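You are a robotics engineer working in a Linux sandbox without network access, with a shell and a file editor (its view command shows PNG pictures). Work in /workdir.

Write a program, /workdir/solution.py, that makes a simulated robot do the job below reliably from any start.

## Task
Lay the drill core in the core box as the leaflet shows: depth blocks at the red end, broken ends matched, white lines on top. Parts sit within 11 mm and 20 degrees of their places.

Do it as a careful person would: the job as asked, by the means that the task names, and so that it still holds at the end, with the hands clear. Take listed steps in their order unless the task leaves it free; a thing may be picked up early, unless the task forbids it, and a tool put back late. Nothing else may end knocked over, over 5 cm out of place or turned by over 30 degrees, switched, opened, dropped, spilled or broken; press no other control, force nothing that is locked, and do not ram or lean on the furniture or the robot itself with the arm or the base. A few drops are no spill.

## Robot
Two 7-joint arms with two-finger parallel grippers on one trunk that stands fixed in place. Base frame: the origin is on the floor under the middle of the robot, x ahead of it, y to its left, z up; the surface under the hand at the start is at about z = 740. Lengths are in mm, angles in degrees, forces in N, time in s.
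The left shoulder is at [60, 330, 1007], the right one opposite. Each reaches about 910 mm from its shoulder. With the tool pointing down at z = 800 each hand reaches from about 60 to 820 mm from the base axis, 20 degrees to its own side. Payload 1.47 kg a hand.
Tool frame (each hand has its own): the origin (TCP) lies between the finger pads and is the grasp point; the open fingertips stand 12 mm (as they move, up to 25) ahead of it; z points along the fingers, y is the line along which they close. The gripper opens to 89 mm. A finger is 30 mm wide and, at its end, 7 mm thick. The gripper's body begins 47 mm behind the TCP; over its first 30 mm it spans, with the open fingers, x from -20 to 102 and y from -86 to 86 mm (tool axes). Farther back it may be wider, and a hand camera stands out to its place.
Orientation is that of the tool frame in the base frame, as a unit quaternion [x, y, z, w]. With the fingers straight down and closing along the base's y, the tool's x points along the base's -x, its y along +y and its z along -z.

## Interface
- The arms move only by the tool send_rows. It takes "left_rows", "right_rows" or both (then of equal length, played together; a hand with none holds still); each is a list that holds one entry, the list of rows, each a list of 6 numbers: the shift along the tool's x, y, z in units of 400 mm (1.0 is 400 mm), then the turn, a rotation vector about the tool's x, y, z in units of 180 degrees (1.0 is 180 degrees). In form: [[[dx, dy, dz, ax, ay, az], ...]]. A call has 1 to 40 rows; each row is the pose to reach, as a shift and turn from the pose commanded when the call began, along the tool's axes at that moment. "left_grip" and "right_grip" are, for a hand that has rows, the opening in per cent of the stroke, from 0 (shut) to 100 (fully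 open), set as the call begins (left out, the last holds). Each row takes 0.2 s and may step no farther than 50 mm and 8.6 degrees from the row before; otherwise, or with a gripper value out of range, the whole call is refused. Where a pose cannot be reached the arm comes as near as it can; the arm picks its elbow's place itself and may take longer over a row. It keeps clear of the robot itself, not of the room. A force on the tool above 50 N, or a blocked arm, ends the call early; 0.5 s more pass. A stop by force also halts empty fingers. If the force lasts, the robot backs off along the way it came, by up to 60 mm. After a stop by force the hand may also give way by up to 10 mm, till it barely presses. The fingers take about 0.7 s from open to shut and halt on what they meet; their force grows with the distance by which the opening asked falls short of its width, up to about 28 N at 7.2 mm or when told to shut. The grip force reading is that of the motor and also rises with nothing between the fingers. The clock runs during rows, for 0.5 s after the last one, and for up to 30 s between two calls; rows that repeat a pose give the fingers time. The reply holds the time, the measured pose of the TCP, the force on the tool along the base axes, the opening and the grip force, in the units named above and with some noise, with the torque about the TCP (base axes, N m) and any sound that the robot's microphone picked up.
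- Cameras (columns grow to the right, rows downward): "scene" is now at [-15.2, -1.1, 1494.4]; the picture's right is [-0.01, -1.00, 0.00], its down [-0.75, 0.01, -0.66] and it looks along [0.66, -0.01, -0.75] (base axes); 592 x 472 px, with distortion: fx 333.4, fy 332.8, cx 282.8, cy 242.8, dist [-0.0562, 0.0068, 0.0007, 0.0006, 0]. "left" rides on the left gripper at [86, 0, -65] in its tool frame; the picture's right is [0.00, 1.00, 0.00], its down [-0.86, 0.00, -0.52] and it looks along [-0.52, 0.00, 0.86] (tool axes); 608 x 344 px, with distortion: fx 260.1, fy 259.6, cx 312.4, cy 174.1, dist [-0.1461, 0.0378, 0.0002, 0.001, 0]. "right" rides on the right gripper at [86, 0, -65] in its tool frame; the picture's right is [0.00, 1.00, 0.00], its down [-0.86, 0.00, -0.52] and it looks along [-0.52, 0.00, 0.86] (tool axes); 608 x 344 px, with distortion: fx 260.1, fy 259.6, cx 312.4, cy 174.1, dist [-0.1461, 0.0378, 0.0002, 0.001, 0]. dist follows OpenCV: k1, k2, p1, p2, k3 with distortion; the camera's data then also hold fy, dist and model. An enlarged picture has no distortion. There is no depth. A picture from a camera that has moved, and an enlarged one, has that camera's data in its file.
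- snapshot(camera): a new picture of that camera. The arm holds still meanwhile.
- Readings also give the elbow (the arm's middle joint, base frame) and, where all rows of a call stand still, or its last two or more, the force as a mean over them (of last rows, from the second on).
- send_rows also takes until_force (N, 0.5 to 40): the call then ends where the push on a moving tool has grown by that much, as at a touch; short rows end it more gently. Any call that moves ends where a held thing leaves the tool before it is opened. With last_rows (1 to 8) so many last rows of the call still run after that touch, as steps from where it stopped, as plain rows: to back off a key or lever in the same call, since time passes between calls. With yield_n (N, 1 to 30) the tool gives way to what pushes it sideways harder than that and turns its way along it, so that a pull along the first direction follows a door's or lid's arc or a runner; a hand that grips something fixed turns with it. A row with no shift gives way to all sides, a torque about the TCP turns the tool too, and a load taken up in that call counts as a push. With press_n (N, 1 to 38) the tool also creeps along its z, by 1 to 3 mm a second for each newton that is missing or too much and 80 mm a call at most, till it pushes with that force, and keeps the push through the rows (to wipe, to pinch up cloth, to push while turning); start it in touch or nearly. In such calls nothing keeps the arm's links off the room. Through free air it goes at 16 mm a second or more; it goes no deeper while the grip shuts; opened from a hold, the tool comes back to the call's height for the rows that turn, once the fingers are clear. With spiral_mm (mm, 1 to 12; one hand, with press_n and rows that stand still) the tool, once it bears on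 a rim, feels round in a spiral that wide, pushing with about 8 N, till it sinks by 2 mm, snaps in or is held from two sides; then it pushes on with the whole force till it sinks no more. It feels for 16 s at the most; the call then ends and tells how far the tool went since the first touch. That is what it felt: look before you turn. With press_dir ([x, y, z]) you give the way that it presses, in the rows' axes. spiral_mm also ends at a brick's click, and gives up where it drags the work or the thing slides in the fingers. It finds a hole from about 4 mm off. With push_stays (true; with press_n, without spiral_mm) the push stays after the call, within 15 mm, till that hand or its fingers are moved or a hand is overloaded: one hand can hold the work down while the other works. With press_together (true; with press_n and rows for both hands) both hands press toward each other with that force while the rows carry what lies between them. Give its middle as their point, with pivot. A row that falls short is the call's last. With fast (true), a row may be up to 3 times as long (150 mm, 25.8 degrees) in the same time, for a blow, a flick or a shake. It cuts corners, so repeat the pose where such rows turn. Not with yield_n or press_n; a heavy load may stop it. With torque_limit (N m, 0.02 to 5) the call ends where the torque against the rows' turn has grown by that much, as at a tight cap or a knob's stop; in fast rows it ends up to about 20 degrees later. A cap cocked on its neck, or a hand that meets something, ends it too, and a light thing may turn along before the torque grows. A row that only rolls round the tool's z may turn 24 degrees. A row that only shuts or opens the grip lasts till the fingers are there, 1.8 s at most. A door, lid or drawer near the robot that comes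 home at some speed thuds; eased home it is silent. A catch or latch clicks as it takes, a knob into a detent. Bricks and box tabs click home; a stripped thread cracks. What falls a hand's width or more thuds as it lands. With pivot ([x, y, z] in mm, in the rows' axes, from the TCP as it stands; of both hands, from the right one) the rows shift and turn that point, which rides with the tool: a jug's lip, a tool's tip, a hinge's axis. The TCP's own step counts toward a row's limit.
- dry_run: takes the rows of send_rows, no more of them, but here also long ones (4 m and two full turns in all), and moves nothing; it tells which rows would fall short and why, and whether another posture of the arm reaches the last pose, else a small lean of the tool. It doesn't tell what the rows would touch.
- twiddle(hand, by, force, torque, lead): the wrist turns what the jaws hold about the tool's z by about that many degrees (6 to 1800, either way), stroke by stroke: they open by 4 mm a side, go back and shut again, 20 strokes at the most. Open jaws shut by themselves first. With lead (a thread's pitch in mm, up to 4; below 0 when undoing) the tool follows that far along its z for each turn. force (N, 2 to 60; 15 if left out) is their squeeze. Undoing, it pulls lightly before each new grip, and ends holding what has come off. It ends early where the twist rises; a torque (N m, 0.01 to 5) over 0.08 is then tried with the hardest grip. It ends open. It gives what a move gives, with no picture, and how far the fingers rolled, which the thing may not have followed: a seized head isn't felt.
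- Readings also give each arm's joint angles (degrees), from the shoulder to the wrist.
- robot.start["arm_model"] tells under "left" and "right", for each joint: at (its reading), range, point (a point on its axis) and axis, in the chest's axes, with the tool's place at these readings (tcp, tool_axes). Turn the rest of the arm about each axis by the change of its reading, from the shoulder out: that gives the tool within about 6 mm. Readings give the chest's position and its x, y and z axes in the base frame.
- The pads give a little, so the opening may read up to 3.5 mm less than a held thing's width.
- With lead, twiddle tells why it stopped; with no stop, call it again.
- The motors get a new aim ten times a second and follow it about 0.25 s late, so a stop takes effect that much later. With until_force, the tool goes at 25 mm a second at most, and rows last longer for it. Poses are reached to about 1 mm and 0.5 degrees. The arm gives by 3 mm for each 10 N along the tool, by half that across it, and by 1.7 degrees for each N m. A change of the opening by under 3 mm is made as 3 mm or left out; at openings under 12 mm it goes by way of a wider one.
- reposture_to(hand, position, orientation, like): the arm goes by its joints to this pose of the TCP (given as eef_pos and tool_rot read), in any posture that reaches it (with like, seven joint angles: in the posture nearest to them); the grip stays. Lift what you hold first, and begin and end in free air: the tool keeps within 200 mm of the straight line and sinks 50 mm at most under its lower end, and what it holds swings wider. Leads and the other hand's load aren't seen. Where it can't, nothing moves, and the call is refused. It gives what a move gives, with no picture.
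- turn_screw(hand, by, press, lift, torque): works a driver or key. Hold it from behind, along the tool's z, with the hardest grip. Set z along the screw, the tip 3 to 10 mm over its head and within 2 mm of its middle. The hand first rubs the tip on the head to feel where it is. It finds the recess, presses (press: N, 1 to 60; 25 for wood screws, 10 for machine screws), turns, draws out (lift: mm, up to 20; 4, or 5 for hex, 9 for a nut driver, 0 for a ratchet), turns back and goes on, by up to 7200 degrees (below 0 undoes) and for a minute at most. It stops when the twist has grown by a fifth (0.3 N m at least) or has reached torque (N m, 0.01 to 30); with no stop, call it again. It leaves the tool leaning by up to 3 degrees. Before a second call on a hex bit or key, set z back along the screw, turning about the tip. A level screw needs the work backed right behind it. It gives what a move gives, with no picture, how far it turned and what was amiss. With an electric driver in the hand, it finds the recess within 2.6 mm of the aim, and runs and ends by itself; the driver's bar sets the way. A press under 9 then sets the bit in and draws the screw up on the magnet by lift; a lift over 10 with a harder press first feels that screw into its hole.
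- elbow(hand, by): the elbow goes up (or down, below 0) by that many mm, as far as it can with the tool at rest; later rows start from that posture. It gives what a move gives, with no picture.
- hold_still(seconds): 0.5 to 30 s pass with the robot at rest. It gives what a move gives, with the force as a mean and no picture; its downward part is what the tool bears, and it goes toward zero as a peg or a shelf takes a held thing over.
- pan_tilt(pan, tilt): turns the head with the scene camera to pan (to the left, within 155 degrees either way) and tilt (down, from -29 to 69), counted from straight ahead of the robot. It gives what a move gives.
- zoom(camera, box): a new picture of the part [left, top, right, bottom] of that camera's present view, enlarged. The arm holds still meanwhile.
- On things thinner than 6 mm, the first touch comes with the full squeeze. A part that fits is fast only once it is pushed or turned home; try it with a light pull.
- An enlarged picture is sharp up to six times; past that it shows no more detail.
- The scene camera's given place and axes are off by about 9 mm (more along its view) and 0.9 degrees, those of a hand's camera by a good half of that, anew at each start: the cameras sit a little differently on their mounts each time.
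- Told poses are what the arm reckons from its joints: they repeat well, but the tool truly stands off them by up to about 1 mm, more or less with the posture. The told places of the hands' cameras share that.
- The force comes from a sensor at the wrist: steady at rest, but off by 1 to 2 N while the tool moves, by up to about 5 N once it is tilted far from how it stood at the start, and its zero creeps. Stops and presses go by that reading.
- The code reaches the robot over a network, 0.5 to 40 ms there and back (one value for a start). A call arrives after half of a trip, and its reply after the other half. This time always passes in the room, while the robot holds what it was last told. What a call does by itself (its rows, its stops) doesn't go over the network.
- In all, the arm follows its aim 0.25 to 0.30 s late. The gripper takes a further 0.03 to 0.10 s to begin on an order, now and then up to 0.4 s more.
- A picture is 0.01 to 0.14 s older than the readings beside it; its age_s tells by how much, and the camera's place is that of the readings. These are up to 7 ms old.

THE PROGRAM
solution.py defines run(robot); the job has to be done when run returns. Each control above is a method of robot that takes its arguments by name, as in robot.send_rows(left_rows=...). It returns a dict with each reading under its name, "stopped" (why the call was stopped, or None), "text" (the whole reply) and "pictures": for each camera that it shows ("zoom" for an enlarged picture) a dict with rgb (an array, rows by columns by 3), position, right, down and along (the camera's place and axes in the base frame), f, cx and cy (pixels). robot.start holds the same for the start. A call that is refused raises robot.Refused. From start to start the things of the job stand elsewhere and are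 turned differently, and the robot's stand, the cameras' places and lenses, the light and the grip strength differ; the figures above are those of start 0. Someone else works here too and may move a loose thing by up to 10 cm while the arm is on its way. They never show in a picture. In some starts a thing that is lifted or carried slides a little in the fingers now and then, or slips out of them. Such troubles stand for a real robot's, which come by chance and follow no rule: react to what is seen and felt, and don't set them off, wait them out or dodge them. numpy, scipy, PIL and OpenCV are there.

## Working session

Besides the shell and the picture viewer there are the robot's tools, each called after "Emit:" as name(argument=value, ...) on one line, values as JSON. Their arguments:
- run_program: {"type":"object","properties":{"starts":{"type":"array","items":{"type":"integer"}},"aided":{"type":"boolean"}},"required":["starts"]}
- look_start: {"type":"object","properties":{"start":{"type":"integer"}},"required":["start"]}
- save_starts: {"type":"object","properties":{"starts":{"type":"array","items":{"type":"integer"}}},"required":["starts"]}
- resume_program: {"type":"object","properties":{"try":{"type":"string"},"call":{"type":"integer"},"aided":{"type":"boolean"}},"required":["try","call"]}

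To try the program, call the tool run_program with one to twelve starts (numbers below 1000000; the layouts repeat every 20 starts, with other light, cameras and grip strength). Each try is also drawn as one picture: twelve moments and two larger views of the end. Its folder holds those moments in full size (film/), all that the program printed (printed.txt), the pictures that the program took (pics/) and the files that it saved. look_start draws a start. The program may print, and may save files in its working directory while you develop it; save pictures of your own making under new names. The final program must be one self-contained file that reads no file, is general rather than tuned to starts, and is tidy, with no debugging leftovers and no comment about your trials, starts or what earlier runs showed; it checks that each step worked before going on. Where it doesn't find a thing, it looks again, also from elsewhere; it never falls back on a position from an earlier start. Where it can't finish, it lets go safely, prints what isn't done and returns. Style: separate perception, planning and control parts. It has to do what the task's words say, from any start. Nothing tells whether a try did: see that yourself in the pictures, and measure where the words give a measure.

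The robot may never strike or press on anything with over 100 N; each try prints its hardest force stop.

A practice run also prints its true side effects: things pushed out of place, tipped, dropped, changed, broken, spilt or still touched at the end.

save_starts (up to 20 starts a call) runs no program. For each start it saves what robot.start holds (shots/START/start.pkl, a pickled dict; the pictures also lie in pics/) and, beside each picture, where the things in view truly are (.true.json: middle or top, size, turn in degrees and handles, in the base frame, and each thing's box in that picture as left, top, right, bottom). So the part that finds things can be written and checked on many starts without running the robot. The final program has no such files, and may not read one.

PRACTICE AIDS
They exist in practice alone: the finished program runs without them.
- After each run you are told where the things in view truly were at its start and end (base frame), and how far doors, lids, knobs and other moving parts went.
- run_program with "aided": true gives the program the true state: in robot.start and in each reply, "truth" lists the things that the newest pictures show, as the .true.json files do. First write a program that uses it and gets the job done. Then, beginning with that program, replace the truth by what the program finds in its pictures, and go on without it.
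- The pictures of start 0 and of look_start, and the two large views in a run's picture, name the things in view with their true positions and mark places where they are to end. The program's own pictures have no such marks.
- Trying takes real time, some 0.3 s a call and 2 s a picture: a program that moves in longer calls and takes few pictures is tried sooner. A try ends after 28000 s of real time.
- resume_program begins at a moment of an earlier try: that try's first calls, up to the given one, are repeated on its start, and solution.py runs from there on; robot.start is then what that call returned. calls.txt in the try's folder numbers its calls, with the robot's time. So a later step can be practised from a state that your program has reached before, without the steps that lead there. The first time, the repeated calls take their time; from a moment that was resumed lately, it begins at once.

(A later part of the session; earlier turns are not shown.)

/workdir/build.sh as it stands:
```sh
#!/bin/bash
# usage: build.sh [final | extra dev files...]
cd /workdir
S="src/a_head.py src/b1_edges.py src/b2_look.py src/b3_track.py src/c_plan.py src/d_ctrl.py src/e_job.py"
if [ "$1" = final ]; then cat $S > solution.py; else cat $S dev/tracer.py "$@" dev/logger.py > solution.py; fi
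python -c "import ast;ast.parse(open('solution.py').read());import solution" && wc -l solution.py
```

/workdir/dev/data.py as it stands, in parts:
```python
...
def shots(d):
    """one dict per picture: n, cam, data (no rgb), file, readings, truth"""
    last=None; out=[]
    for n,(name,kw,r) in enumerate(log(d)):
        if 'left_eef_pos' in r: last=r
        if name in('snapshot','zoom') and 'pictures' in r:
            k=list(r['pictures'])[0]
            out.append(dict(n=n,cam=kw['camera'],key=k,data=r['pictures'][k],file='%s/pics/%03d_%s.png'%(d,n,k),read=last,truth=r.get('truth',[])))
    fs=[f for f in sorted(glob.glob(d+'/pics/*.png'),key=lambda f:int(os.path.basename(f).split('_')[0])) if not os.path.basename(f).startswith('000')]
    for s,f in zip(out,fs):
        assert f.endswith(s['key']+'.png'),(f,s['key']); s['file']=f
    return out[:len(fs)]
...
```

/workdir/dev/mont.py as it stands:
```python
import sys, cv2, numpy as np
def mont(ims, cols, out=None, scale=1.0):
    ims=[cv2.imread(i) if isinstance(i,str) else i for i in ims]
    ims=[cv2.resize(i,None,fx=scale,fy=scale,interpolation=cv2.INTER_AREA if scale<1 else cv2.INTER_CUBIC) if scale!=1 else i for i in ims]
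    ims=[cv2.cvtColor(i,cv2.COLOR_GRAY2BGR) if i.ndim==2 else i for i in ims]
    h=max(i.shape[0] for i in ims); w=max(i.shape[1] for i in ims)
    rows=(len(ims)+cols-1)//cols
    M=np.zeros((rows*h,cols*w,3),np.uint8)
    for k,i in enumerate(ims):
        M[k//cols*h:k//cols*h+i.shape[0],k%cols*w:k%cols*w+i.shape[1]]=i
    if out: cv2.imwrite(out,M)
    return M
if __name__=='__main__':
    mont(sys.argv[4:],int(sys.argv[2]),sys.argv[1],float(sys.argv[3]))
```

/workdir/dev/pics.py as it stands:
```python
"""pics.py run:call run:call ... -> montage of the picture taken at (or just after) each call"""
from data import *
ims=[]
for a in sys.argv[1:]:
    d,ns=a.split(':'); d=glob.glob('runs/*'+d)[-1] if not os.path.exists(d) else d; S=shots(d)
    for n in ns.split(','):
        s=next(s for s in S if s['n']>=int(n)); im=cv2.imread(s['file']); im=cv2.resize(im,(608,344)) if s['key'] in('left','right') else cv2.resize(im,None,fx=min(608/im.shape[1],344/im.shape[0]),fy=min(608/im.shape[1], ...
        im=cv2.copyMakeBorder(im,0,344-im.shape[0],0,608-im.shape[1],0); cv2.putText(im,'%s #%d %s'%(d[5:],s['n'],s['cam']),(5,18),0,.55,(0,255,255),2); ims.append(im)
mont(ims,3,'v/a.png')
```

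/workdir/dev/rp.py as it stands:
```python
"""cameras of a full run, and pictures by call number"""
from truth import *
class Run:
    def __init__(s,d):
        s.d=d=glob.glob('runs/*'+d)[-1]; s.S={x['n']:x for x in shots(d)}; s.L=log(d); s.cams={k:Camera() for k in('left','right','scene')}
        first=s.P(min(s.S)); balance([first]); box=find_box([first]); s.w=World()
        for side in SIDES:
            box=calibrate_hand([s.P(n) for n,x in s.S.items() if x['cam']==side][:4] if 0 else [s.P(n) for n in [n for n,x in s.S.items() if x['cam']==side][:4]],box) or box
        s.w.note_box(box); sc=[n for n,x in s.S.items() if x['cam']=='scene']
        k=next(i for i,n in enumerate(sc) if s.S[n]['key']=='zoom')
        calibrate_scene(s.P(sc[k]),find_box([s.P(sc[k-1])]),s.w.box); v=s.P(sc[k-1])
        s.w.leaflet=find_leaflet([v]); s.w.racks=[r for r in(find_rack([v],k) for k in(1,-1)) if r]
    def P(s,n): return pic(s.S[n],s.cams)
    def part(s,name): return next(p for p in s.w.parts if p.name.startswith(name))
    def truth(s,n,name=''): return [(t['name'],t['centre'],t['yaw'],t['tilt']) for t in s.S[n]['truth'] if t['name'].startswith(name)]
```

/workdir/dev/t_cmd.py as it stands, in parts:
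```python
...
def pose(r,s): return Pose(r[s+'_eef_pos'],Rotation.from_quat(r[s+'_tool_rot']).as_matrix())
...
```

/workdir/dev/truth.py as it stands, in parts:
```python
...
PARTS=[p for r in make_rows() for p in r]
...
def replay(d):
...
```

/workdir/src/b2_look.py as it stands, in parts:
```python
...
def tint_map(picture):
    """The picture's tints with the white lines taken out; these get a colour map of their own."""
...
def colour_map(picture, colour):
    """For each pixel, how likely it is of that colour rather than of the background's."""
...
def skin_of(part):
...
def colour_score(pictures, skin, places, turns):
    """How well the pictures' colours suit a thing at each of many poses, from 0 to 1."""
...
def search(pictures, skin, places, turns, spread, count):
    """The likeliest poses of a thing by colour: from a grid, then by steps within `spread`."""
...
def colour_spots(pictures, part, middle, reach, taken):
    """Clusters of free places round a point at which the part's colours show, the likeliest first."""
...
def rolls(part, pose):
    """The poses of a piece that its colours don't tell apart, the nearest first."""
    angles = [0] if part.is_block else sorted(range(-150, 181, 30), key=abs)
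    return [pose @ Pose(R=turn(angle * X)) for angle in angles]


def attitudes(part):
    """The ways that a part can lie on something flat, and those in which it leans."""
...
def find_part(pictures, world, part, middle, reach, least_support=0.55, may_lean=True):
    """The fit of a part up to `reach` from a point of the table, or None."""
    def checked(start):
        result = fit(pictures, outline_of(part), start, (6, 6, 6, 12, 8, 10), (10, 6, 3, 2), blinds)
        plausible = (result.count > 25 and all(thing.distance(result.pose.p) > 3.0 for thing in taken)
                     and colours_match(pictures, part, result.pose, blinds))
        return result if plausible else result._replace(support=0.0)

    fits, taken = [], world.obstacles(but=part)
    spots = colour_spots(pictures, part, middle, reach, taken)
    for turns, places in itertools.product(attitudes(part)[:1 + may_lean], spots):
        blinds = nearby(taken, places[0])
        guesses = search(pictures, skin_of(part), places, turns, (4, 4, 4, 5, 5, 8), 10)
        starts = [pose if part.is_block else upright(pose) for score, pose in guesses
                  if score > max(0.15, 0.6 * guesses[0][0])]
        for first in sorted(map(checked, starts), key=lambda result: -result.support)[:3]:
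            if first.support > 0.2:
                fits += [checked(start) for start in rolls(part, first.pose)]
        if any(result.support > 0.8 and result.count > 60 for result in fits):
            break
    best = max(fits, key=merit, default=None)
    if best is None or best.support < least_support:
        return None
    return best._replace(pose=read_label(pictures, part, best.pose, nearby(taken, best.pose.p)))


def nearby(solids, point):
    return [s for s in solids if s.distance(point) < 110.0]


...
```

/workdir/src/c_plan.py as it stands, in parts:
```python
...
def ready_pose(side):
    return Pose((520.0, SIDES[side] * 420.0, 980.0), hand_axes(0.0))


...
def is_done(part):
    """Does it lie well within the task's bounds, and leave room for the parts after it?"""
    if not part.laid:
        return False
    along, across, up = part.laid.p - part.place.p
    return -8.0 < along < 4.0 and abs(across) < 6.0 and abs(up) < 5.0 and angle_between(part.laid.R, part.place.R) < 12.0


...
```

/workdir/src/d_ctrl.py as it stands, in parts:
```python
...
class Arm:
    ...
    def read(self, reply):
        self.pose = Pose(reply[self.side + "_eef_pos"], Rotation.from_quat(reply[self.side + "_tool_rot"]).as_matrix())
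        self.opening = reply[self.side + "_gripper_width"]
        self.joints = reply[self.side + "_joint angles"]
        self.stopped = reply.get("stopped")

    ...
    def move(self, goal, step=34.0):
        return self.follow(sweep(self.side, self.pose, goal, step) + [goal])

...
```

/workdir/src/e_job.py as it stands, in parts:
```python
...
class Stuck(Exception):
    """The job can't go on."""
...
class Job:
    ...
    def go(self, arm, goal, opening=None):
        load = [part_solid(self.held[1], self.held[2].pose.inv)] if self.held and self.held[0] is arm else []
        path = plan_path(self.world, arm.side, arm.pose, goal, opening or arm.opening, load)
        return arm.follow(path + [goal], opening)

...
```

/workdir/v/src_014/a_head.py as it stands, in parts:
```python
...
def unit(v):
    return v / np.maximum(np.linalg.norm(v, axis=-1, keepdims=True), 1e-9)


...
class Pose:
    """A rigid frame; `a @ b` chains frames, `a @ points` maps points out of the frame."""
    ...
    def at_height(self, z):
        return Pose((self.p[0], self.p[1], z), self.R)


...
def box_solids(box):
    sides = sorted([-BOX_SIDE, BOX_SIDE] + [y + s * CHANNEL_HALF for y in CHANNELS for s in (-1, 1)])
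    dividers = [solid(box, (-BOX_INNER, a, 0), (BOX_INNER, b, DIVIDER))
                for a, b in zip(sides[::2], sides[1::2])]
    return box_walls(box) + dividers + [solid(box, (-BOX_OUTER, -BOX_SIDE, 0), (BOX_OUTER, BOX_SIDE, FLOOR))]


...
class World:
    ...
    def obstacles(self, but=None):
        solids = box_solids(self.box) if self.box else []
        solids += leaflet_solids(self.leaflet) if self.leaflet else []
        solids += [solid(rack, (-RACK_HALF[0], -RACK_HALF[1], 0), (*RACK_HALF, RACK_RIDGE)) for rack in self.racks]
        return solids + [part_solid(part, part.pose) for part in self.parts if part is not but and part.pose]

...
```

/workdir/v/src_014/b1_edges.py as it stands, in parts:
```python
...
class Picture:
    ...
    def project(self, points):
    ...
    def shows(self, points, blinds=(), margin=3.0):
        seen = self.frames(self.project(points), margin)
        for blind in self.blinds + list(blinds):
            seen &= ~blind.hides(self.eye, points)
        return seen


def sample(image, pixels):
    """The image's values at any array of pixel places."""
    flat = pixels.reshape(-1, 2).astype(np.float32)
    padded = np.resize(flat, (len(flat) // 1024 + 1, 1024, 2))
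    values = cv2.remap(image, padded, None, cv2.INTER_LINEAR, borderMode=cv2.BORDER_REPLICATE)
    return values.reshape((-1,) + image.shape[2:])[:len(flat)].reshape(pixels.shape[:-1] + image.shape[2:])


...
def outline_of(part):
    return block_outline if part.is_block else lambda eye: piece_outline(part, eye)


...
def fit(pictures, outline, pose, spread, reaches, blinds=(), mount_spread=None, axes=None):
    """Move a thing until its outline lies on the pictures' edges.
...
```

View /workdir/runs/016_start32/film.png

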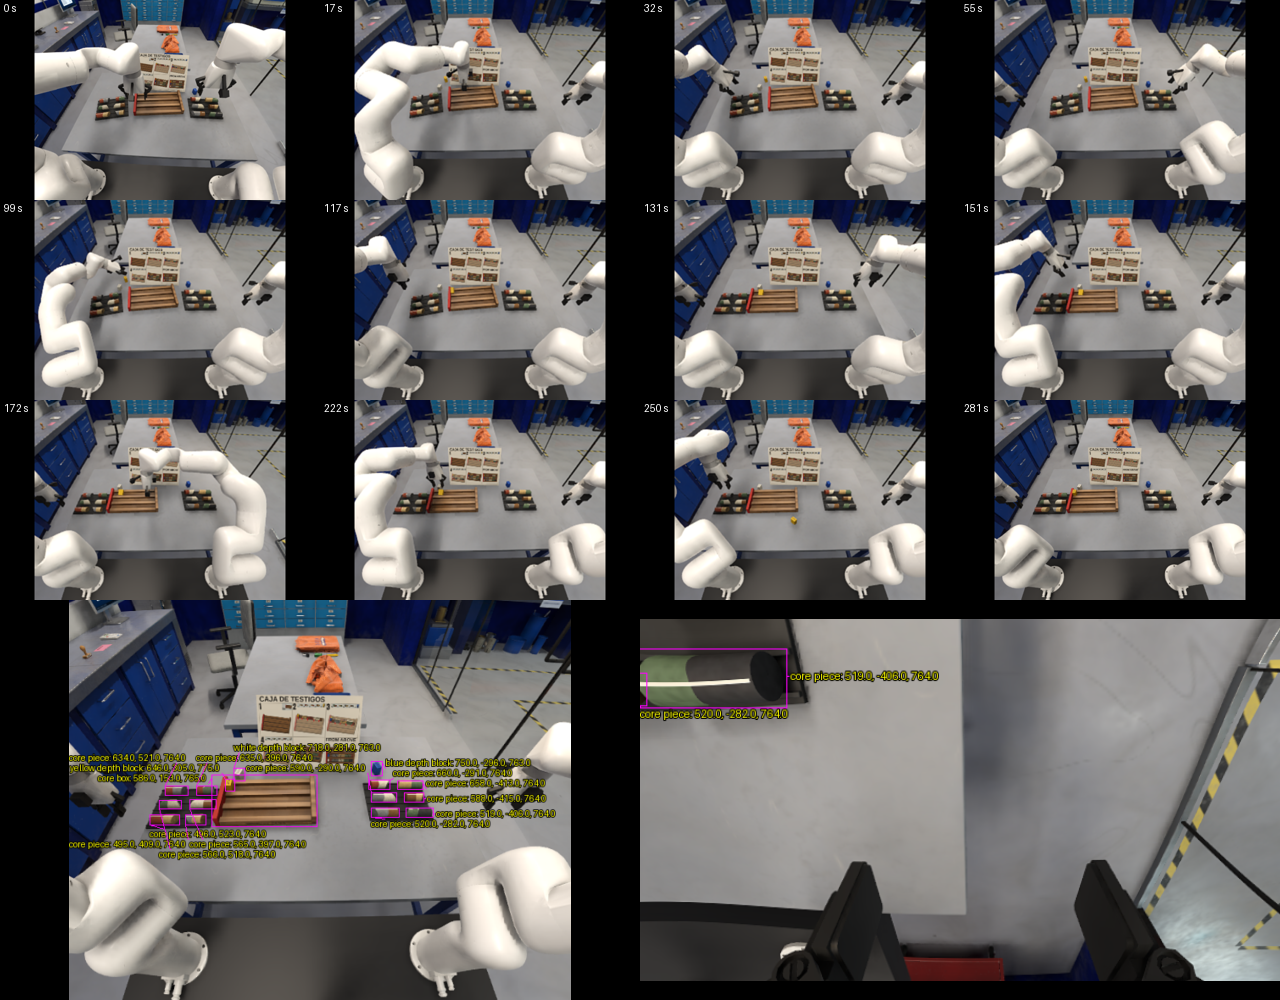

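```bash
cd /workdir && cat > dev/short.py <<'E'


def _short():
    """for resumed runs: lift the hands first; stop once the first part that is handled has been laid"""
    adv, sur = Job.advance, Job.survey
    state = {}
    def advance(self, part, moves):
        first = state.setdefault("first", part)
        if is_done(first) or len(moves) > 14: raise Stuck("short test over")
        return adv(self, part, moves)
    def survey(self):
        for arm in self.arms.values():
            arm.move(arm.pose.at_height(max(arm.pose.p[2], 930)))
            self.go(arm, ready_pose(arm.side))
        sur(self)
    Job.advance, Job.survey = advance, survey
_short()
E
./build.sh dev/short.py; cat > dev/tail.py <<'E'
import sys,re,glob
for a in sys.argv[1:]:
    d=sorted(glob.glob('runs/*'+a))[-1]; on=False; print('==',d)
    for l in open(d+'/out.txt'):
        on=on or 'plan_pick' in l or 'locate' in l
        if on and not re.search(r'^END|reposture|find_part.*None|track_box|stopped in row.*changed by|^  -> True|Not in place',l): print(re.sub(r' +',' ',re.sub(r' \(\d\.\ds\)','',l.strip()))[:140])
E
```

```text
1849 solution.py
```

Emit:
resume_program(try="014_start32", call=53, aided=true)

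```text
start 32: the program ran to its end; ended at 337 s after 94 calls; force stops 0; side effects: none; picture: runs/017_start32/film.png
truly, at the start (base frame, mm): core box middle [614.0, 11.0, 765.0], turned -85.0 degrees; yellow depth block middle [821.0, 244.0, 763.0], turned -67.0 degrees; core piece middle [588.0, -415.0, 764.0], turned -90.0 degrees; core piece middle [472.0, 403.0, 764.0], turned 102.0 degrees; core piece middle [660.0, -291.0, 764.0], turned -90.0 degrees; core piece middle [565.0, 305.0, 764.0], turned -78.0 degrees; blue depth block middle [750.0, -296.0, 763.0], turned -72.0 degrees; core piece middle [520.0, -282.0, 764.0], turned 90.0 degrees; core piece middle [498.0, 287.0, 764.0], turned -78.0 degrees; core piece middle [658.0, -413.0, 764.0], turned -90.0 degrees; core piece middle [636.0, 311.0, 764.0], turned 102.0 degrees; white depth block middle [718.0, 281.0, 763.0], turned -107.0 degrees; core piece middle [609.0, 432.0, 764.0], turned -78.0 degrees; core piece middle [590.0, -290.0, 764.0], turned -90.0 degrees; core piece middle [540.0, 419.0, 764.0], turned 102.0 degrees; core piece middle [519.0, -406.0, 764.0], turned -90.0 degrees
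truly, at the end (base frame, mm): core box middle [614.0, 11.0, 765.0], turned -85.0 degrees; yellow depth block middle [662.0, 167.0, 775.0], turned -85.0 degrees; core piece middle [588.0, -415.0, 764.0], turned -90.0 degrees; core piece middle [472.0, 403.0, 764.0], turned 102.0 degrees; core piece middle [660.0, -291.0, 764.0], turned -90.0 degrees; core piece middle [565.0, 305.0, 764.0], turned -78.0 degrees; blue depth block middle [750.0, -296.0, 763.0], turned -72.0 degrees; core piece middle [520.0, -282.0, 764.0], turned 90.0 degrees; core piece middle [498.0, 287.0, 764.0], turned -78.0 degrees; core piece middle [658.0, -413.0, 764.0], turned -90.0 degrees; core piece middle [636.0, 311.0, 764.0], turned 102.0 degrees; white depth block middle [718.0, 281.0, 763.0], turned -107.0 degrees; core piece middle [609.0, 432.0, 764.0], turned -78.0 degrees; core piece middle [590.0, -290.0, 764.0], turned -90.0 degrees; core piece middle [540.0, 419.0, 764.0], turned 102.0 degrees; core piece middle [519.0, -406.0, 764.0], turned -90.0 degrees
Not in place: brown-tan piece, tan-red piece, red-cream piece, cream-brown piece, blue block, brown-grey piece, grey-tan piece, tan-green piece, green-red piece, white block, red-grey piece, grey-cream piece, cream-green piece, green-black piece
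```

```bash
cd /workdir && python dev/tail.py start32
```

```text
== runs/017_start32
[47 t212] locate yellow block
[48] find_part yellow block -> F(<[660.9 166.5 781.8] y93 t58> 0.85 77)
[49] find_part yellow block -> F(<[656.9 166. 786.1] y94 t58> 0.91 58)
[50] find_part yellow block -> F(<[ 497.7 -299.3 784.6] y177 t147> 0.69 70)
[51] find_part yellow block -> F(<[660.7 166.4 782. ] y93 t59> 0.85 77)
[52] find_part yellow block -> F(<[ 617.3 -370.4 808.3] y179 t115> 0.58 78)
[53] find_part yellow block -> F(<[565. -77.3 800.9] y11 t89> 0.59 42)
[59] track_lying white block -> <[717.8 279.9 763. ] y-106 t0>
[59] find_part yellow block -> F(<[665.8 166.2 779.5] y-87 t59> 0.84 130)
[59] plan_pick yellow block -> T(137 left [-39.5 60. 15. ] w35/57 a0 <[400. 0. 763.] y-129 t0>)
[63] track_lying yellow block -> <[665.2 166. 780.2] y-87 t58>
[63 t275] pick left yellow block
[66] follow left short by [-0.2 4.4 -4.2] 0.5deg: None
[67] plan_release yellow block left -> T(1 left [-84.5 60.1 0. ] w24/57 a0 <[400. 0. 763.] y-174 t0>)
[69] track_held [0.1 0.8 2.2] [ 0. -0. 0.]
[69 t286] lower_onto <[400. 0. 763.] y-174 t0>
[70 t291] let_go
[74] track_lying yellow block -> <[399.9 -0.9 763.1] y-174 t0>
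[74] plan_pick yellow block -> T(13 left [-84.5 0. -0. ] w36/58 a0 final)
[79] track_lying yellow block -> <[399.3 -1.1 763.1] y-174 t0>
[79 t310] pick left yellow block
[85] track_held [-0.2 -0.2 0. ] [-0. -0. 0.]
[85 t319] lower_into_box
[87 t326] let_go
[91] track_lying yellow block -> <[660.9 165.4 775.1] y-85 t0>
Stopped: short test over
[91 t329] finish
time 337.4 calls 94 cpu 57
```

```bash
cd /workdir && sed -i 's/first = state.setdefault("first", part)/state.setdefault(part, 0)/; s/if is_done(first) or len(moves) > 14:/if sum(map(is_done, state)) >= 2 or len(moves) > 14:/' dev/short.py && ./build.sh dev/short.py
```

```text
1849 solution.py
```

Emit:
resume_program(try="014_start35", call=190, aided=true)

```text
start 35: the program ran to its end; ended at 890 s after 189 calls; force stops 0; side effects: none; picture: runs/018_start35/film.png
truly, at the start (base frame, mm): core box middle [612.0, -1.0, 765.0], turned -88.0 degrees; yellow depth block middle [742.0, 236.0, 763.0], turned -91.0 degrees; core piece middle [496.0, -415.0, 764.0], turned -119.0 degrees; core piece middle [479.0, 382.0, 764.0], turned 113.0 degrees; core piece middle [617.0, -341.0, 764.0], turned -119.0 degrees; core piece middle [588.0, 301.0, 764.0], turned -67.0 degrees; blue depth block middle [762.0, -269.0, 763.0], turned -122.0 degrees; core piece middle [499.0, -266.0, 764.0], turned 61.0 degrees; core piece middle [524.0, 271.0, 764.0], turned -67.0 degrees; core piece middle [558.0, -447.0, 764.0], turned -119.0 degrees; core piece middle [656.0, 319.0, 764.0], turned 113.0 degrees; white depth block middle [793.0, 352.0, 763.0], turned -90.0 degrees; core piece middle [608.0, 434.0, 764.0], turned -67.0 degrees; core piece middle [557.0, -306.0, 764.0],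 turned -119.0 degrees; core piece middle [543.0, 409.0, 764.0], turned 113.0 degrees; core piece middle [439.0, -374.0, 764.0], turned -119.0 degrees
truly, at the end (base frame, mm): core box middle [612.0, -1.0, 765.0], turned -88.0 degrees; yellow depth block middle [670.0, 154.0, 775.0], turned -88.0 degrees; core piece middle [671.0, 105.0, 770.0], turned -88.0 degrees; core piece middle [479.0, 382.0, 764.0], turned 113.0 degrees; core piece middle [617.0, -341.0, 764.0], turned -119.0 degrees; core piece middle [588.0, 301.0, 764.0], turned -67.0 degrees; blue depth block middle [762.0, -269.0, 763.0], turned -122.0 degrees; core piece middle [498.0, -267.0, 764.0], turned 61.0 degrees; core piece middle [524.0, 271.0, 764.0], turned -67.0 degrees; core piece middle [558.0, -447.0, 764.0], turned -119.0 degrees; core piece middle [656.0, 319.0, 764.0], turned 113.0 degrees; white depth block middle [793.0, 352.0, 763.0], turned -90.0 degrees; core piece middle [608.0, 434.0, 764.0], turned -67.0 degrees; core piece middle [557.0, -307.0, 764.0], turned -119.0 degrees; core piece middle [543.0, 409.0, 764.0], turned 113.0 degrees; core piece middle [439.0, -374.0, 764.0], turned -119.0 degrees
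Not in place: tan-red piece, red-cream piece, cream-brown piece, blue block, brown-grey piece, grey-tan piece, tan-green piece, green-red piece, white block, red-grey piece, grey-cream piece, cream-green piece, green-black piece
```

```bash
cd /workdir && python dev/tail.py start35
```

```text
== runs/018_start35
[45 t524] locate yellow block
[46] find_part yellow block -> F(<[611.2 116.8 769. ] y178 t87> 0.78 63)
[47] find_part yellow block -> F(<[460.3 342.6 801.6] y-160 t130> 0.61 78)
[48] find_part yellow block -> F(<[ 450.7 -273.8 803.8] y151 t145> 0.85 61)
[49] find_part yellow block -> F(<[580.1 270.7 789.1] y22 t179> 0.73 61)
[50] find_part yellow block -> F(<[ 594.1 -170.2 802.3] y92 t45> 0.65 58)
[51] find_part yellow block -> F(<[ 566.7 -141.5 795.9] y7 t52> 0.72 46)
[55] track_lying brown-tan piece -> <[ 551.1 -212.6 759.5] y-15 t82>
[55] track_lying brown-grey piece -> <[ 494.9 -271.6 763.8] y62 t0>
[55] track_lying grey-cream piece -> <[ 558.7 -304.8 763.8] y-119 t0>
[55] track_lying green-black piece -> <[ 435.8 -379.6 763.6] y-119 t0>
[66] track_lying cream-brown piece -> <[589.1 293.6 764. ] y-68 t0>
[66] track_lying grey-tan piece -> <[524.1 267. 764. ] y-68 t0>
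[66] track_lying green-red piece -> <[654.1 320.8 763.9] y112 t0>
[66] find_part yellow block -> F(<[603.5 137.2 788. ] y88 t122> 0.71 50)
[66] plan_pick yellow block -> T(3 left [-42.9 -0. -0. ] w36/58 a0 <[400. 0. 752.] y137 t90>)
[70] track_lying yellow block -> None
[70 t620] locate yellow block [603.5 137.2 788. ] left
[75] find_part yellow block -> F(<[605.9 139.1 796.4] y-83 t137> 0.57 92)
[75] plan_pick yellow block -> T(6 left [-42.9 0. 0. ] w36/58 a0 <[400. 0. 763.] y137 t180>)
[79] track_lying yellow block -> None
[79 t650] locate yellow block [605.9 139.1 796.4] left
[85] find_part yellow block -> F(<[605.5 113.6 770.5] y2 t90> 0.91 141)
[85] plan_pick yellow block -> T(0 left [-42.9 0. -0. ] w46/68 a0 <[400. 0. 752.] y-133 t90>)
[89] track_lying yellow block -> <[605.3 114. 770.3] y3 t90>
[89 t677] pick left yellow block
[95] track_held [-0.1 0.9 1. ] [ 0. -0. -0.]
[95 t687] lower_onto <[400. 0. 752.] y-133 t90>
[96 t691] let_go
[100] track_lying yellow block -> <[400.4 -0.4 752.2] y14 t90>
[100] plan_pick yellow block -> T(50 left [-42.9 60. -0. ] w36/58 a0 <[400. 0. 763.] y-43 t0>)
[104] track_lying yellow block -> <[400.7 -0.3 752.1] y-44 t90>
[104] plan_pick yellow block -> T(50 left [-42.9 60. -0. ] w36/58 a0 <[400. 0. 763.] y137 t0>)
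[108] track_lying yellow block -> <[400.8 -0.4 752. ] y-82 t90>
[108 t722] pick left yellow block
[114] track_held [-0.6 0.9 -0.2] [ 0. -0. 0.]
[114 t735] lower_onto <[400. 0. 763.] y137 t0>
[115 t740] let_go
[119] track_lying yellow block -> <[400.2 -0. 763. ] y137 t0>
[119] plan_pick yellow block -> T(14 left [92.1 0. -0. ] w36/58 a0 final)
[123] track_lying yellow block -> <[400.3 0.5 763.1] y137 t0>
[123 t759] pick left yellow block
[129] track_held [ 1.3 -0.4 0.9] [-0. -0. -0.]
[129 t771] lower_into_box
[131 t776] let_go
[135] track_lying yellow block -> <[669. 151.5 775.2] y-88 t0>
[135] plan_pick brown-tan piece -> None
[135] plan_drag brown-tan piece -> D(0 right [ 548.2 -211.8 802.2] [ 0. 0. -0.] way [34.8 -9.3 0. ])
[135 t780] drag brown-tan piece D(0 right [ 548.2 -211.8 802.2] [ 0. 0. -0.] way [34.8 -9.3 0. ])
[141 t800] locate brown-tan piece [ 568.5 -217.2 759.5] right
[145] track_lying brown-grey piece -> <[ 494.1 -272.4 763.9] y62 t0>
[145] track_lying grey-cream piece -> <[ 557.8 -305.6 764. ] y-119 t0>
[145] find_part brown-tan piece -> F(<[ 578.8 -224. 758.1] y-20 t66> 0.80 181)
[145] plan_pick brown-tan piece -> T(67 right [ 46.8 10. -30. ] w35/45 a0 <[400. 0. 757.4] y47 t30>)
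[147] track_lying brown-tan piece -> <[ 578.3 -224.3 757.7] y-20 t60>
[147 t812] pick right brown-tan piece
[153] track_held [0. 1.3 0.7] [-0. -0. -0.]
[153 t822] lower_onto <[400. 0. 757.4] y47 t30>
[154 t827] let_go
[158] track_lying brown-tan piece -> <[402.2 -1.7 757.6] y47 t38>
[158] plan_pick brown-tan piece -> T(39 right [ 46.8 0. -30. ] w35/57 a0 <[400. 0. 757.4] y47 t0>)
[160] track_lying brown-tan piece -> <[402.9 -0.9 758.4] y47 t45>
[160 t834] pick right brown-tan piece
[166] track_held [-0.4 0.1 0.5] [-0. 0. -0.]
[166 t843] lower_onto <[400. 0. 757.4] y47 t0>
[167 t848] let_go
[171] track_lying brown-tan piece -> <[399.6 0.3 757.7] y47 t0>
[171] plan_pick brown-tan piece -> T(2 left [-88.2 0. -0. ] w35/57 a0 final)
[174] track_lying brown-tan piece -> <[398.5 -0.1 757.6] y47 t0>
[174 t861] pick left brown-tan piece
[180] track_held [ 3. -0.4 1.1] [-0. -0. 0.]
[180 t872] lower_into_box
[180] track_lying yellow block -> None
[182 t878] let_go
[186] track_lying brown-tan piece -> <[669.4 107.4 769.7] y-88 t0>
Stopped: short test over
[186 t882] finish
time 889.9 calls 189 cpu 102
```

```bash
cd /workdir && python dev/pics.py 018_start35:48,63,66,70,72,75,82,85,104
```

```text
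Traceback (most recent call last):
  File "/workdir/dev/pics.py", line 5, in <module>
    d,ns=a.split(':'); d=glob.glob('runs/*'+d)[-1] if not os.path.exists(d) else d; S=shots(d)
                                                                                      ~~~~~^^^
  File "/workdir/dev/data.py", line 25, in shots
    assert f.endswith(s['key']+'.png'),(f,s['key']); s['file']=f
           ~~~~~~~~~~^^^^^^^^^^^^^^^^^
AssertionError: ('runs/018_start35/pics/223_right.png', 'scene')
```

View /workdir/v/a.png

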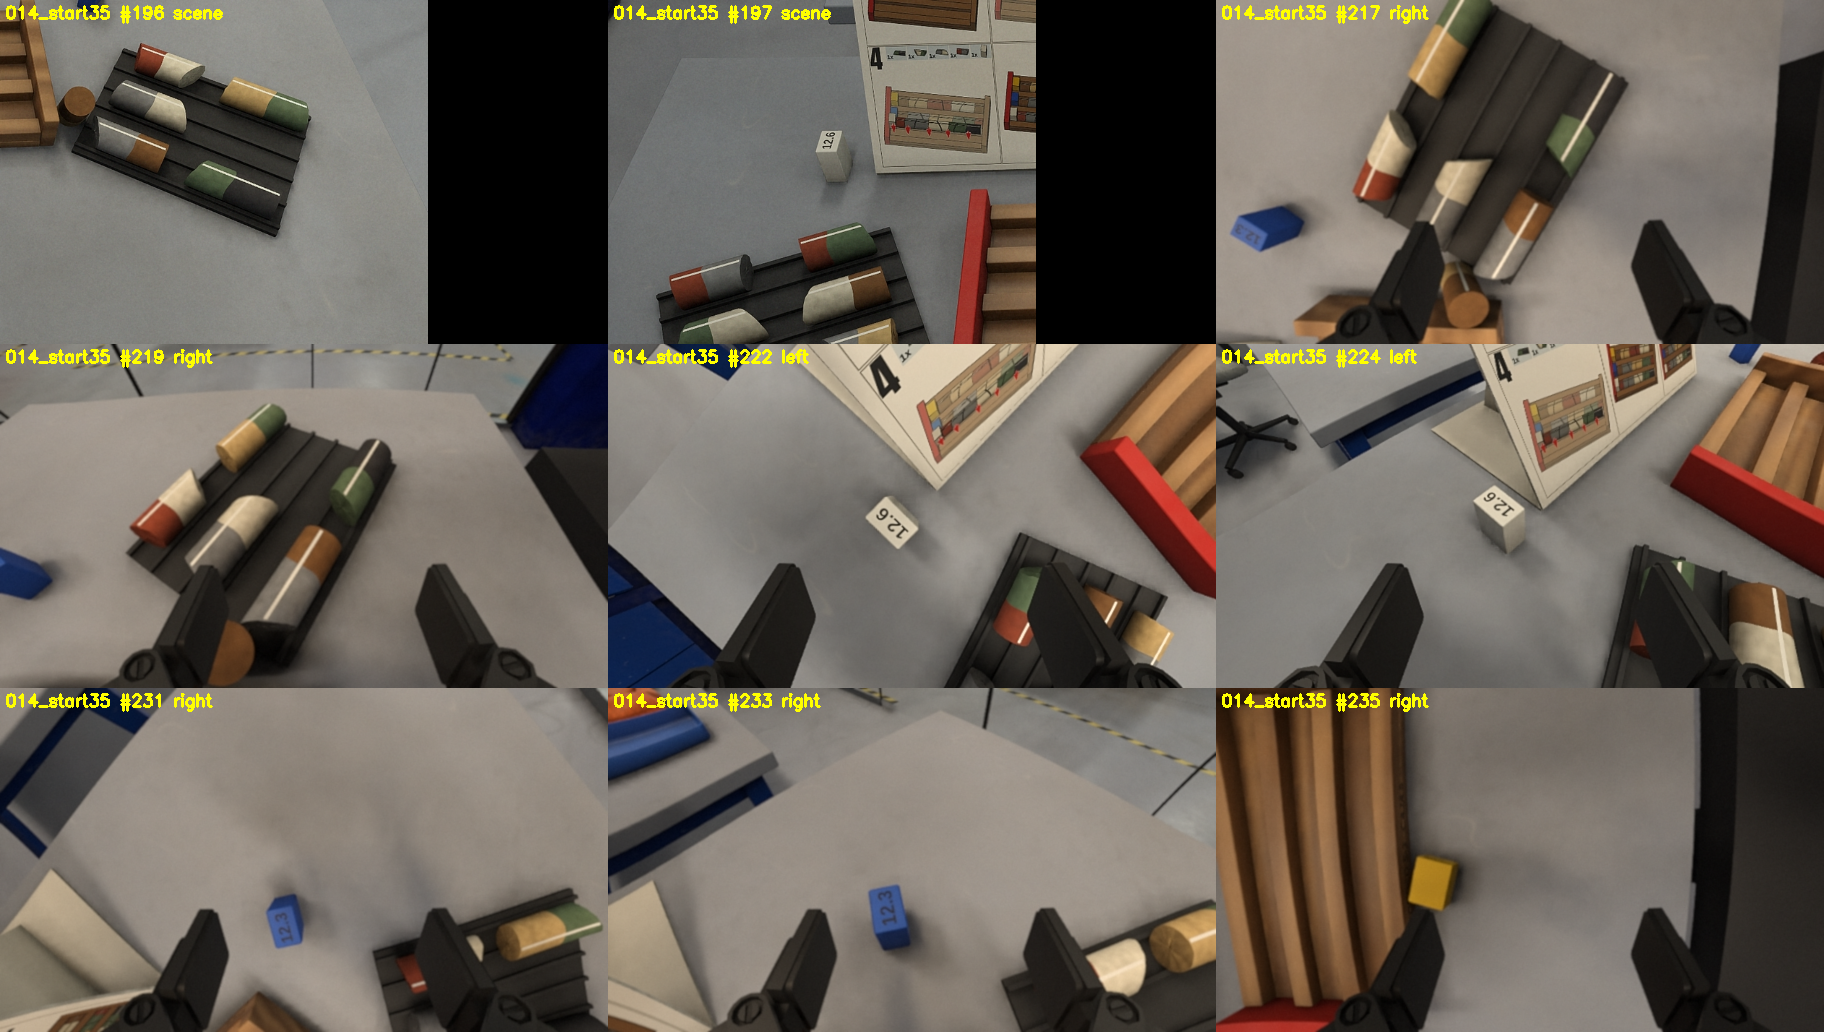

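```bash
cd /workdir && ls runs/018_start35/pics | grep png | head -8 | tr '\n' ' '; sed -i "s/    for s,f in zip(out,fs):/    fs=fs[max(0,len(fs)-len(out)):]\n    for s,f in zip(out,fs):/" dev/data.py; python dev/pics.py 018_start35:48,63,66,70,72,75,82,85,104
```

```text
223_right.png 236_scene.png 238_left.png 240_left.png 242_left.png 244_left.png 246_left.png 248_left.png 
```

View /workdir/v/a.png

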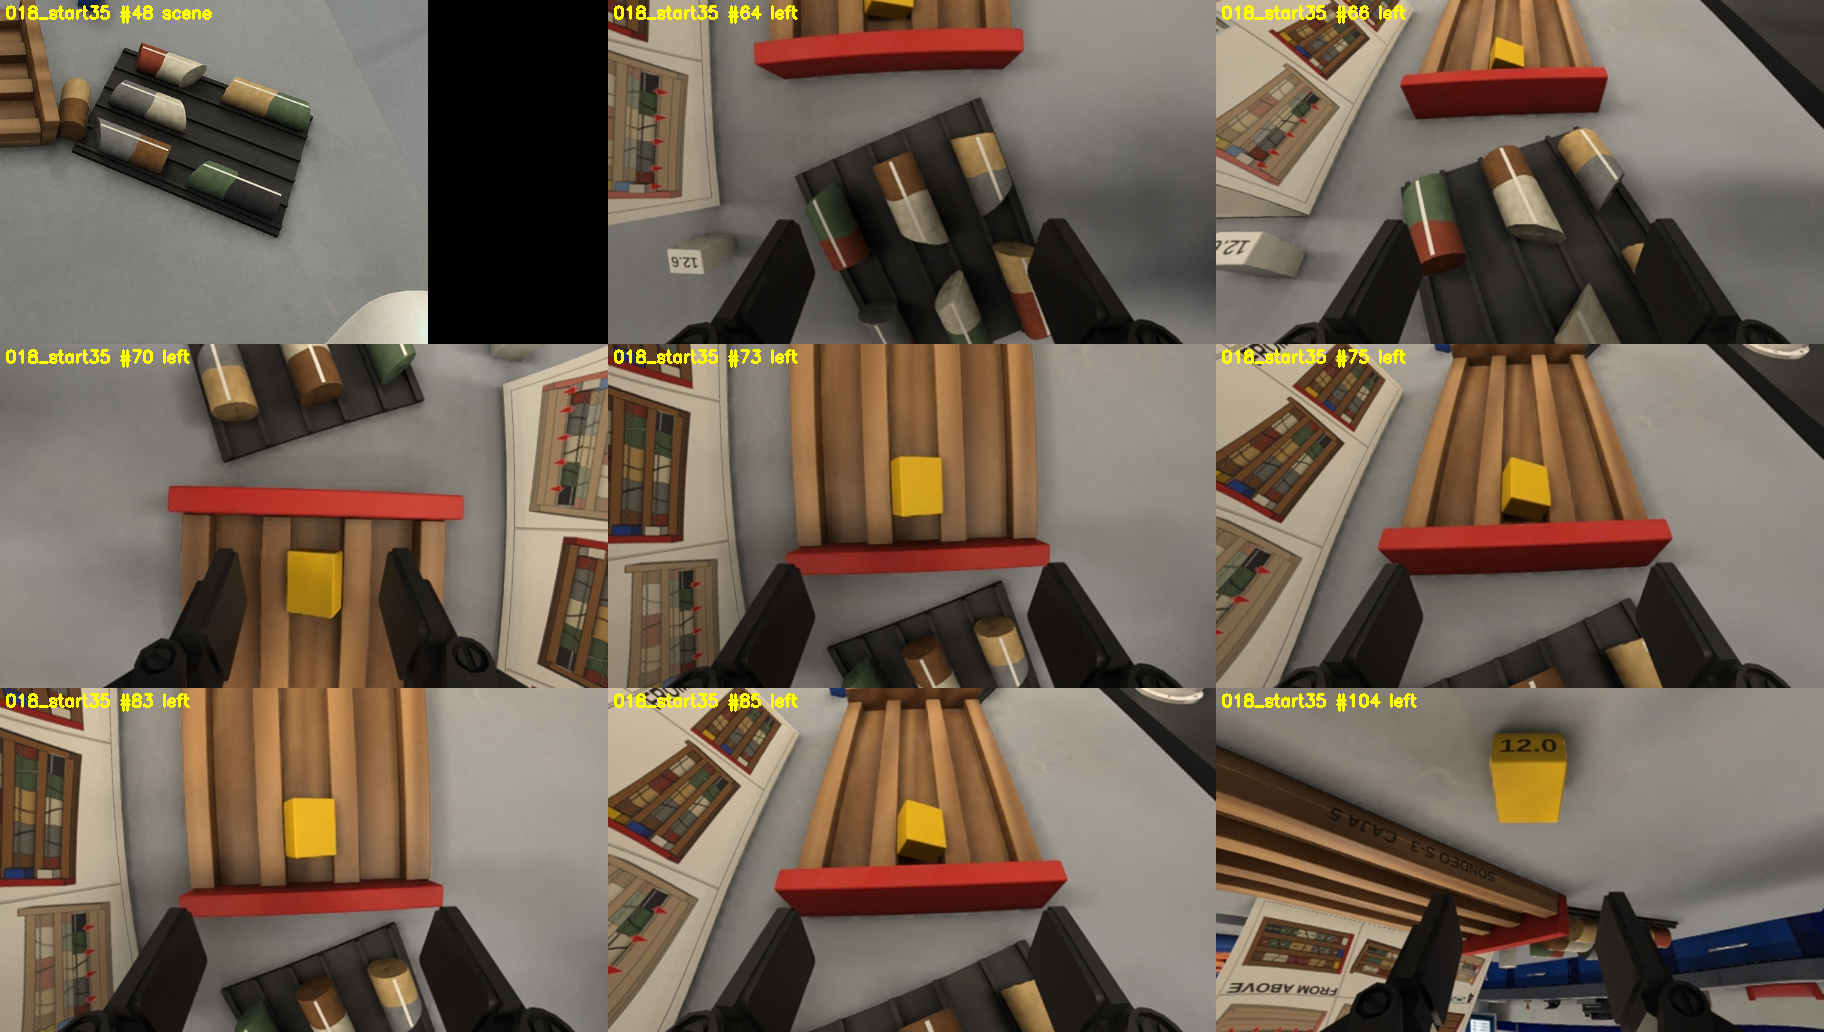

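```bash
cd /workdir && cat > dev/t_d2.py <<'E'
from rp import *
R=Run('018_start35'); w=R.w
p=R.part('yellow'); good=find_part([R.P(83),R.P(85)],w,p,(605,139),160); print(good.pose.p,good.support,good.pose.R)
P=[R.P(73),R.P(75)]
spots=colour_spots(P,p,(603.5,137.2),160,w.obstacles())
for s in spots: print(len(s),s[0],s.mean(0),s.std(0),np.linalg.norm(s-good.pose.p,axis=1).min())
print('true score',colour_score(P,skin_of(p),good.pose.p[None],good.pose.R[None]))
for turns in attitudes(p):
    for sc,pose in search(P,skin_of(p),spots[0],turns,(4,4,4,5,5,8),10):
        f=fit(P,outline_of(p),pose,(6,6,6,12,8,10),(10,6,3,2),nearby(w.obstacles(),pose.p))
        print('%.2f'%sc,pose.p,'->',f.pose.p,'%.2f'%f.support,f.count)
    print()
ims=[np.hstack([colour_map(x,'yellow')*255 for x in P]).astype(np.uint8)]
cv2.imwrite('v/a.png',ims[0])
E
python dev/t_d2.py
```

```text
[605.54 113.62 770.5 ] 0.9127875007578118 [[ 0.37  0.93  0.03]
 [ 0.01  0.03 -1.  ]
 [-0.93  0.37  0.  ]]
120 [597.5 117.2 772. ] [606.66 113.41 778.73] [ 8.75 15.36 15.5 ] 3.8824360649447502
101 [611.5  75.2 760. ] [608.8   61.69 781.86] [14.87 14.38 15.88] 34.02456676098293
120 [534.5 250.2 760. ] [537.59 249.5  777.27] [11.57 13.87 15.76] 121.21794244676542
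85 [597.5 271.2 772. ] [594.45 264.04 777.55] [ 9.51 12.93 15.85] 127.32551820902694
22 [611.5 159.2 804. ] [613.73 155.06 798.91] [17.2   8.08  8.88] 40.45971645890291
true score [0.74]
0.86 [607.14 114.94 774.95] -> [606.3  115.51 770.67] 0.19 141
0.85 [605.82 121.92 784.32] -> [604.54 117.55 772.73] 0.41 136
0.84 [605.99 124.24 783.55] -> [604.31 124.25 777.94] 0.25 104
0.84 [604.25 106.62 774.28] -> [605.52 106.07 765.3 ] 0.42 85
0.84 [609.04 123.54 783.92] -> [604.45 117.32 773.89] 0.40 120
0.83 [606.81 115.87 773.81] -> [605.3  114.19 766.88] 0.21 120
0.83 [607.33 109.57 773.95] -> [601.38 102.94 763.81] 0.28 93
0.83 [602.49 117.6  778.19] -> [605.96 113.69 773.19] 0.33 136
0.82 [605.9  109.85 774.81] -> [605.48 113.68 772.56] 0.42 101
0.81 [605.2  114.46 776.01] -> [604.72 112.14 766.74] 0.34 104

0.87 [603.09 114.55 774.35] -> [601.26 114.98 769.33] 0.26 128
0.87 [608.9  118.42 779.59] -> [606.77 114.91 775.36] 0.39 101
0.83 [605.43 111.6  794.87] -> [606.84 110.69 784.87] 0.43 122
0.82 [609.71 104.54 764.41] -> [603.43 106.83 761.2 ] 0.43 89
0.81 [607.78 121.73 779.76] -> [608.33 118.84 772.34] 0.37 114
0.81 [603.47 113.94 773.38] -> [603.42 113.45 771.85] 0.22 115
0.79 [606.27 111.34 779.5 ] -> [606.81 112.36 778.74] 0.39 122
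0.78 [605.18 104.28 761.11] -> [601.08 101.84 762.07] 0.31 96
```

View /workdir/v/a.png

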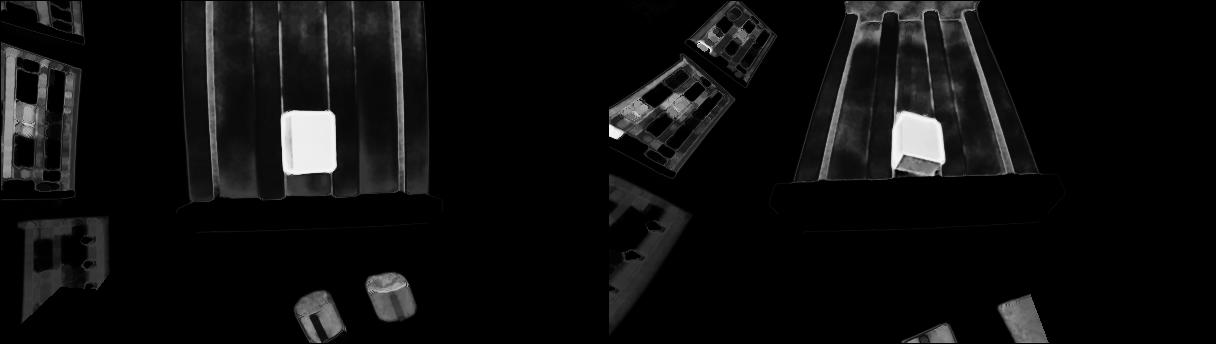

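```bash
cd /workdir && python - <<'E'
p='src/b2_look.py'; s=open(p).read()
a='''            if first.support > 0.2:
                fits += [checked(start) for start in rolls(part, first.pose)]
'''
b='''            if first.support > 0.2:
                fits += [checked(start) for start in rolls(part, first.pose)]
                if part.is_block and not any(map(is_clear, fits)):
                    fits += [checked(Pose(first.pose.p, R)) for R in turns]
'''
assert a in s; s=s.replace(a,b)
a='''        if any(result.support > 0.8 and result.count > 60 for result in fits):
'''
assert a in s; s=s.replace(a,'''        if any(map(is_clear, fits)):
''')
a='''        return result if plausible else result._replace(support=0.0)
'''
s=s.replace(a,a+'''
    def is_clear(result):
        return result.support > 0.8 and result.count > 60
''')
open(p,'w').write(s)
E
cat > dev/t_d3.py <<'E'
from rp import *
R=Run('018_start35'); w=R.w; p=R.part('yellow')
for ns,pt in (((64,66),(580,270)),((73,75),(603,137)),((46,),(610,0))):
    t0=time.time(); f=find_part([R.P(n) for n in ns],w,p,pt,160); print(ns,f.pose.p,f.support,f.count,time.time()-t0)
out=[]
for name in sorted(glob.glob('runs/01[234]_*')):
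    R=Run(name[5:]); p=R.part('yellow'); v=[]
    for S in replay(R.d):
        if S['n']>330: break
        if S['tilt'][PARTS[0]]==0 and PARTS[0] in S['seen'] and (S['n']<70 or S['cam']=='scene'):
            pose=S['poses'][PARTS[0]]; P=R.P(S['n']); patch=skin_of(p)[0]
            pts,nr=pose@patch.on,patch.on_normals@pose.R.T
            seen=sample(tint_map(P),P.project(pts))[P.shows(pts,box_solids(R.w.box))&(np.sum(unit(P.eye-pts)*nr,1)>.4)]
            if len(seen)>1 and np.median(seen,0)[1]>.2: v.append(np.median(seen,0))
    v=np.array(v); print(name,len(v),np.sort(v[:,1]).round(2)[[0,1,2,len(v)//2,-1]],np.sort(v[:,0])[[0,-1]])
E
python dev/t_d3.py
```

```text
(64, 66) [602.97 144.33 786.65] 0.6378052921692796 69 21.876837968826294
(73, 75) [605.4  113.46 770.66] 0.903497353736101 141 0.8747854232788086
(46,) [614.13 117.32 765.78] 0.7932752117796334 63 10.47044563293457
runs/012_start0 14 [0.71 0.72 0.99 1.18 1.47] [0.17 0.29]
runs/013_start10 13 [0.83 0.84 0.98 1.16 1.42] [0.13 0.31]
runs/013_start11 11 [0.72 0.72 0.93 1.03 1.23] [0.14 0.24]
runs/013_start14 11 [0.63 0.64 1.01 1.19 1.65] [0.13 0.28]
runs/013_start17 11 [0.87 0.89 0.95 1.12 1.21] [0.19 0.28]
runs/013_start2 12 [0.75 0.76 1.11 1.28 1.4 ] [0.19 0.33]
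runs/013_start4 14 [0.77 0.78 1.03 1.23 1.48] [0.18 0.29]
runs/013_start6 10 [0.67 0.68 0.96 1.38 1.44] [0.14 0.3 ]
runs/013_start8 12 [0.66 0.67 0.84 1.23 1.49] [0.16 0.3 ]
runs/013_start9 12 [0.75 0.75 0.95 1.29 1.45] [0.15 0.29]
runs/014_start21 11 [0.98 0.98 1.12 1.3  1.49] [0.2  0.29]
runs/014_start23 16 [0.75 0.76 0.98 1.1  1.41] [0.16 0.29]
runs/014_start25 11 [0.63 0.63 0.94 1.15 1.38] [0.16 0.27]
runs/014_start27 11 [0.93 0.93 1.02 1.27 1.45] [0.19 0.32]
runs/014_start32 7 [0.62 0.63 1.04 1.04 1.42] [0.16 0.25]
runs/014_start33 11 [0.77 0.78 1.03 1.11 1.43] [0.17 0.24]
runs/014_start35 8 [0.95 0.96 1.23 1.31 1.5 ] [0.21 0.26]
runs/014_start36 15 [0.69 0.73 1.03 1.21 1.29] [0.11 0.34]
runs/014_start38 13 [0.86 0.87 0.96 1.18 1.41] [0.11 0.31]
runs/014_start39 13 [0.61 0.61 1.01 1.24 1.44] [0.17 0.3 ]
```

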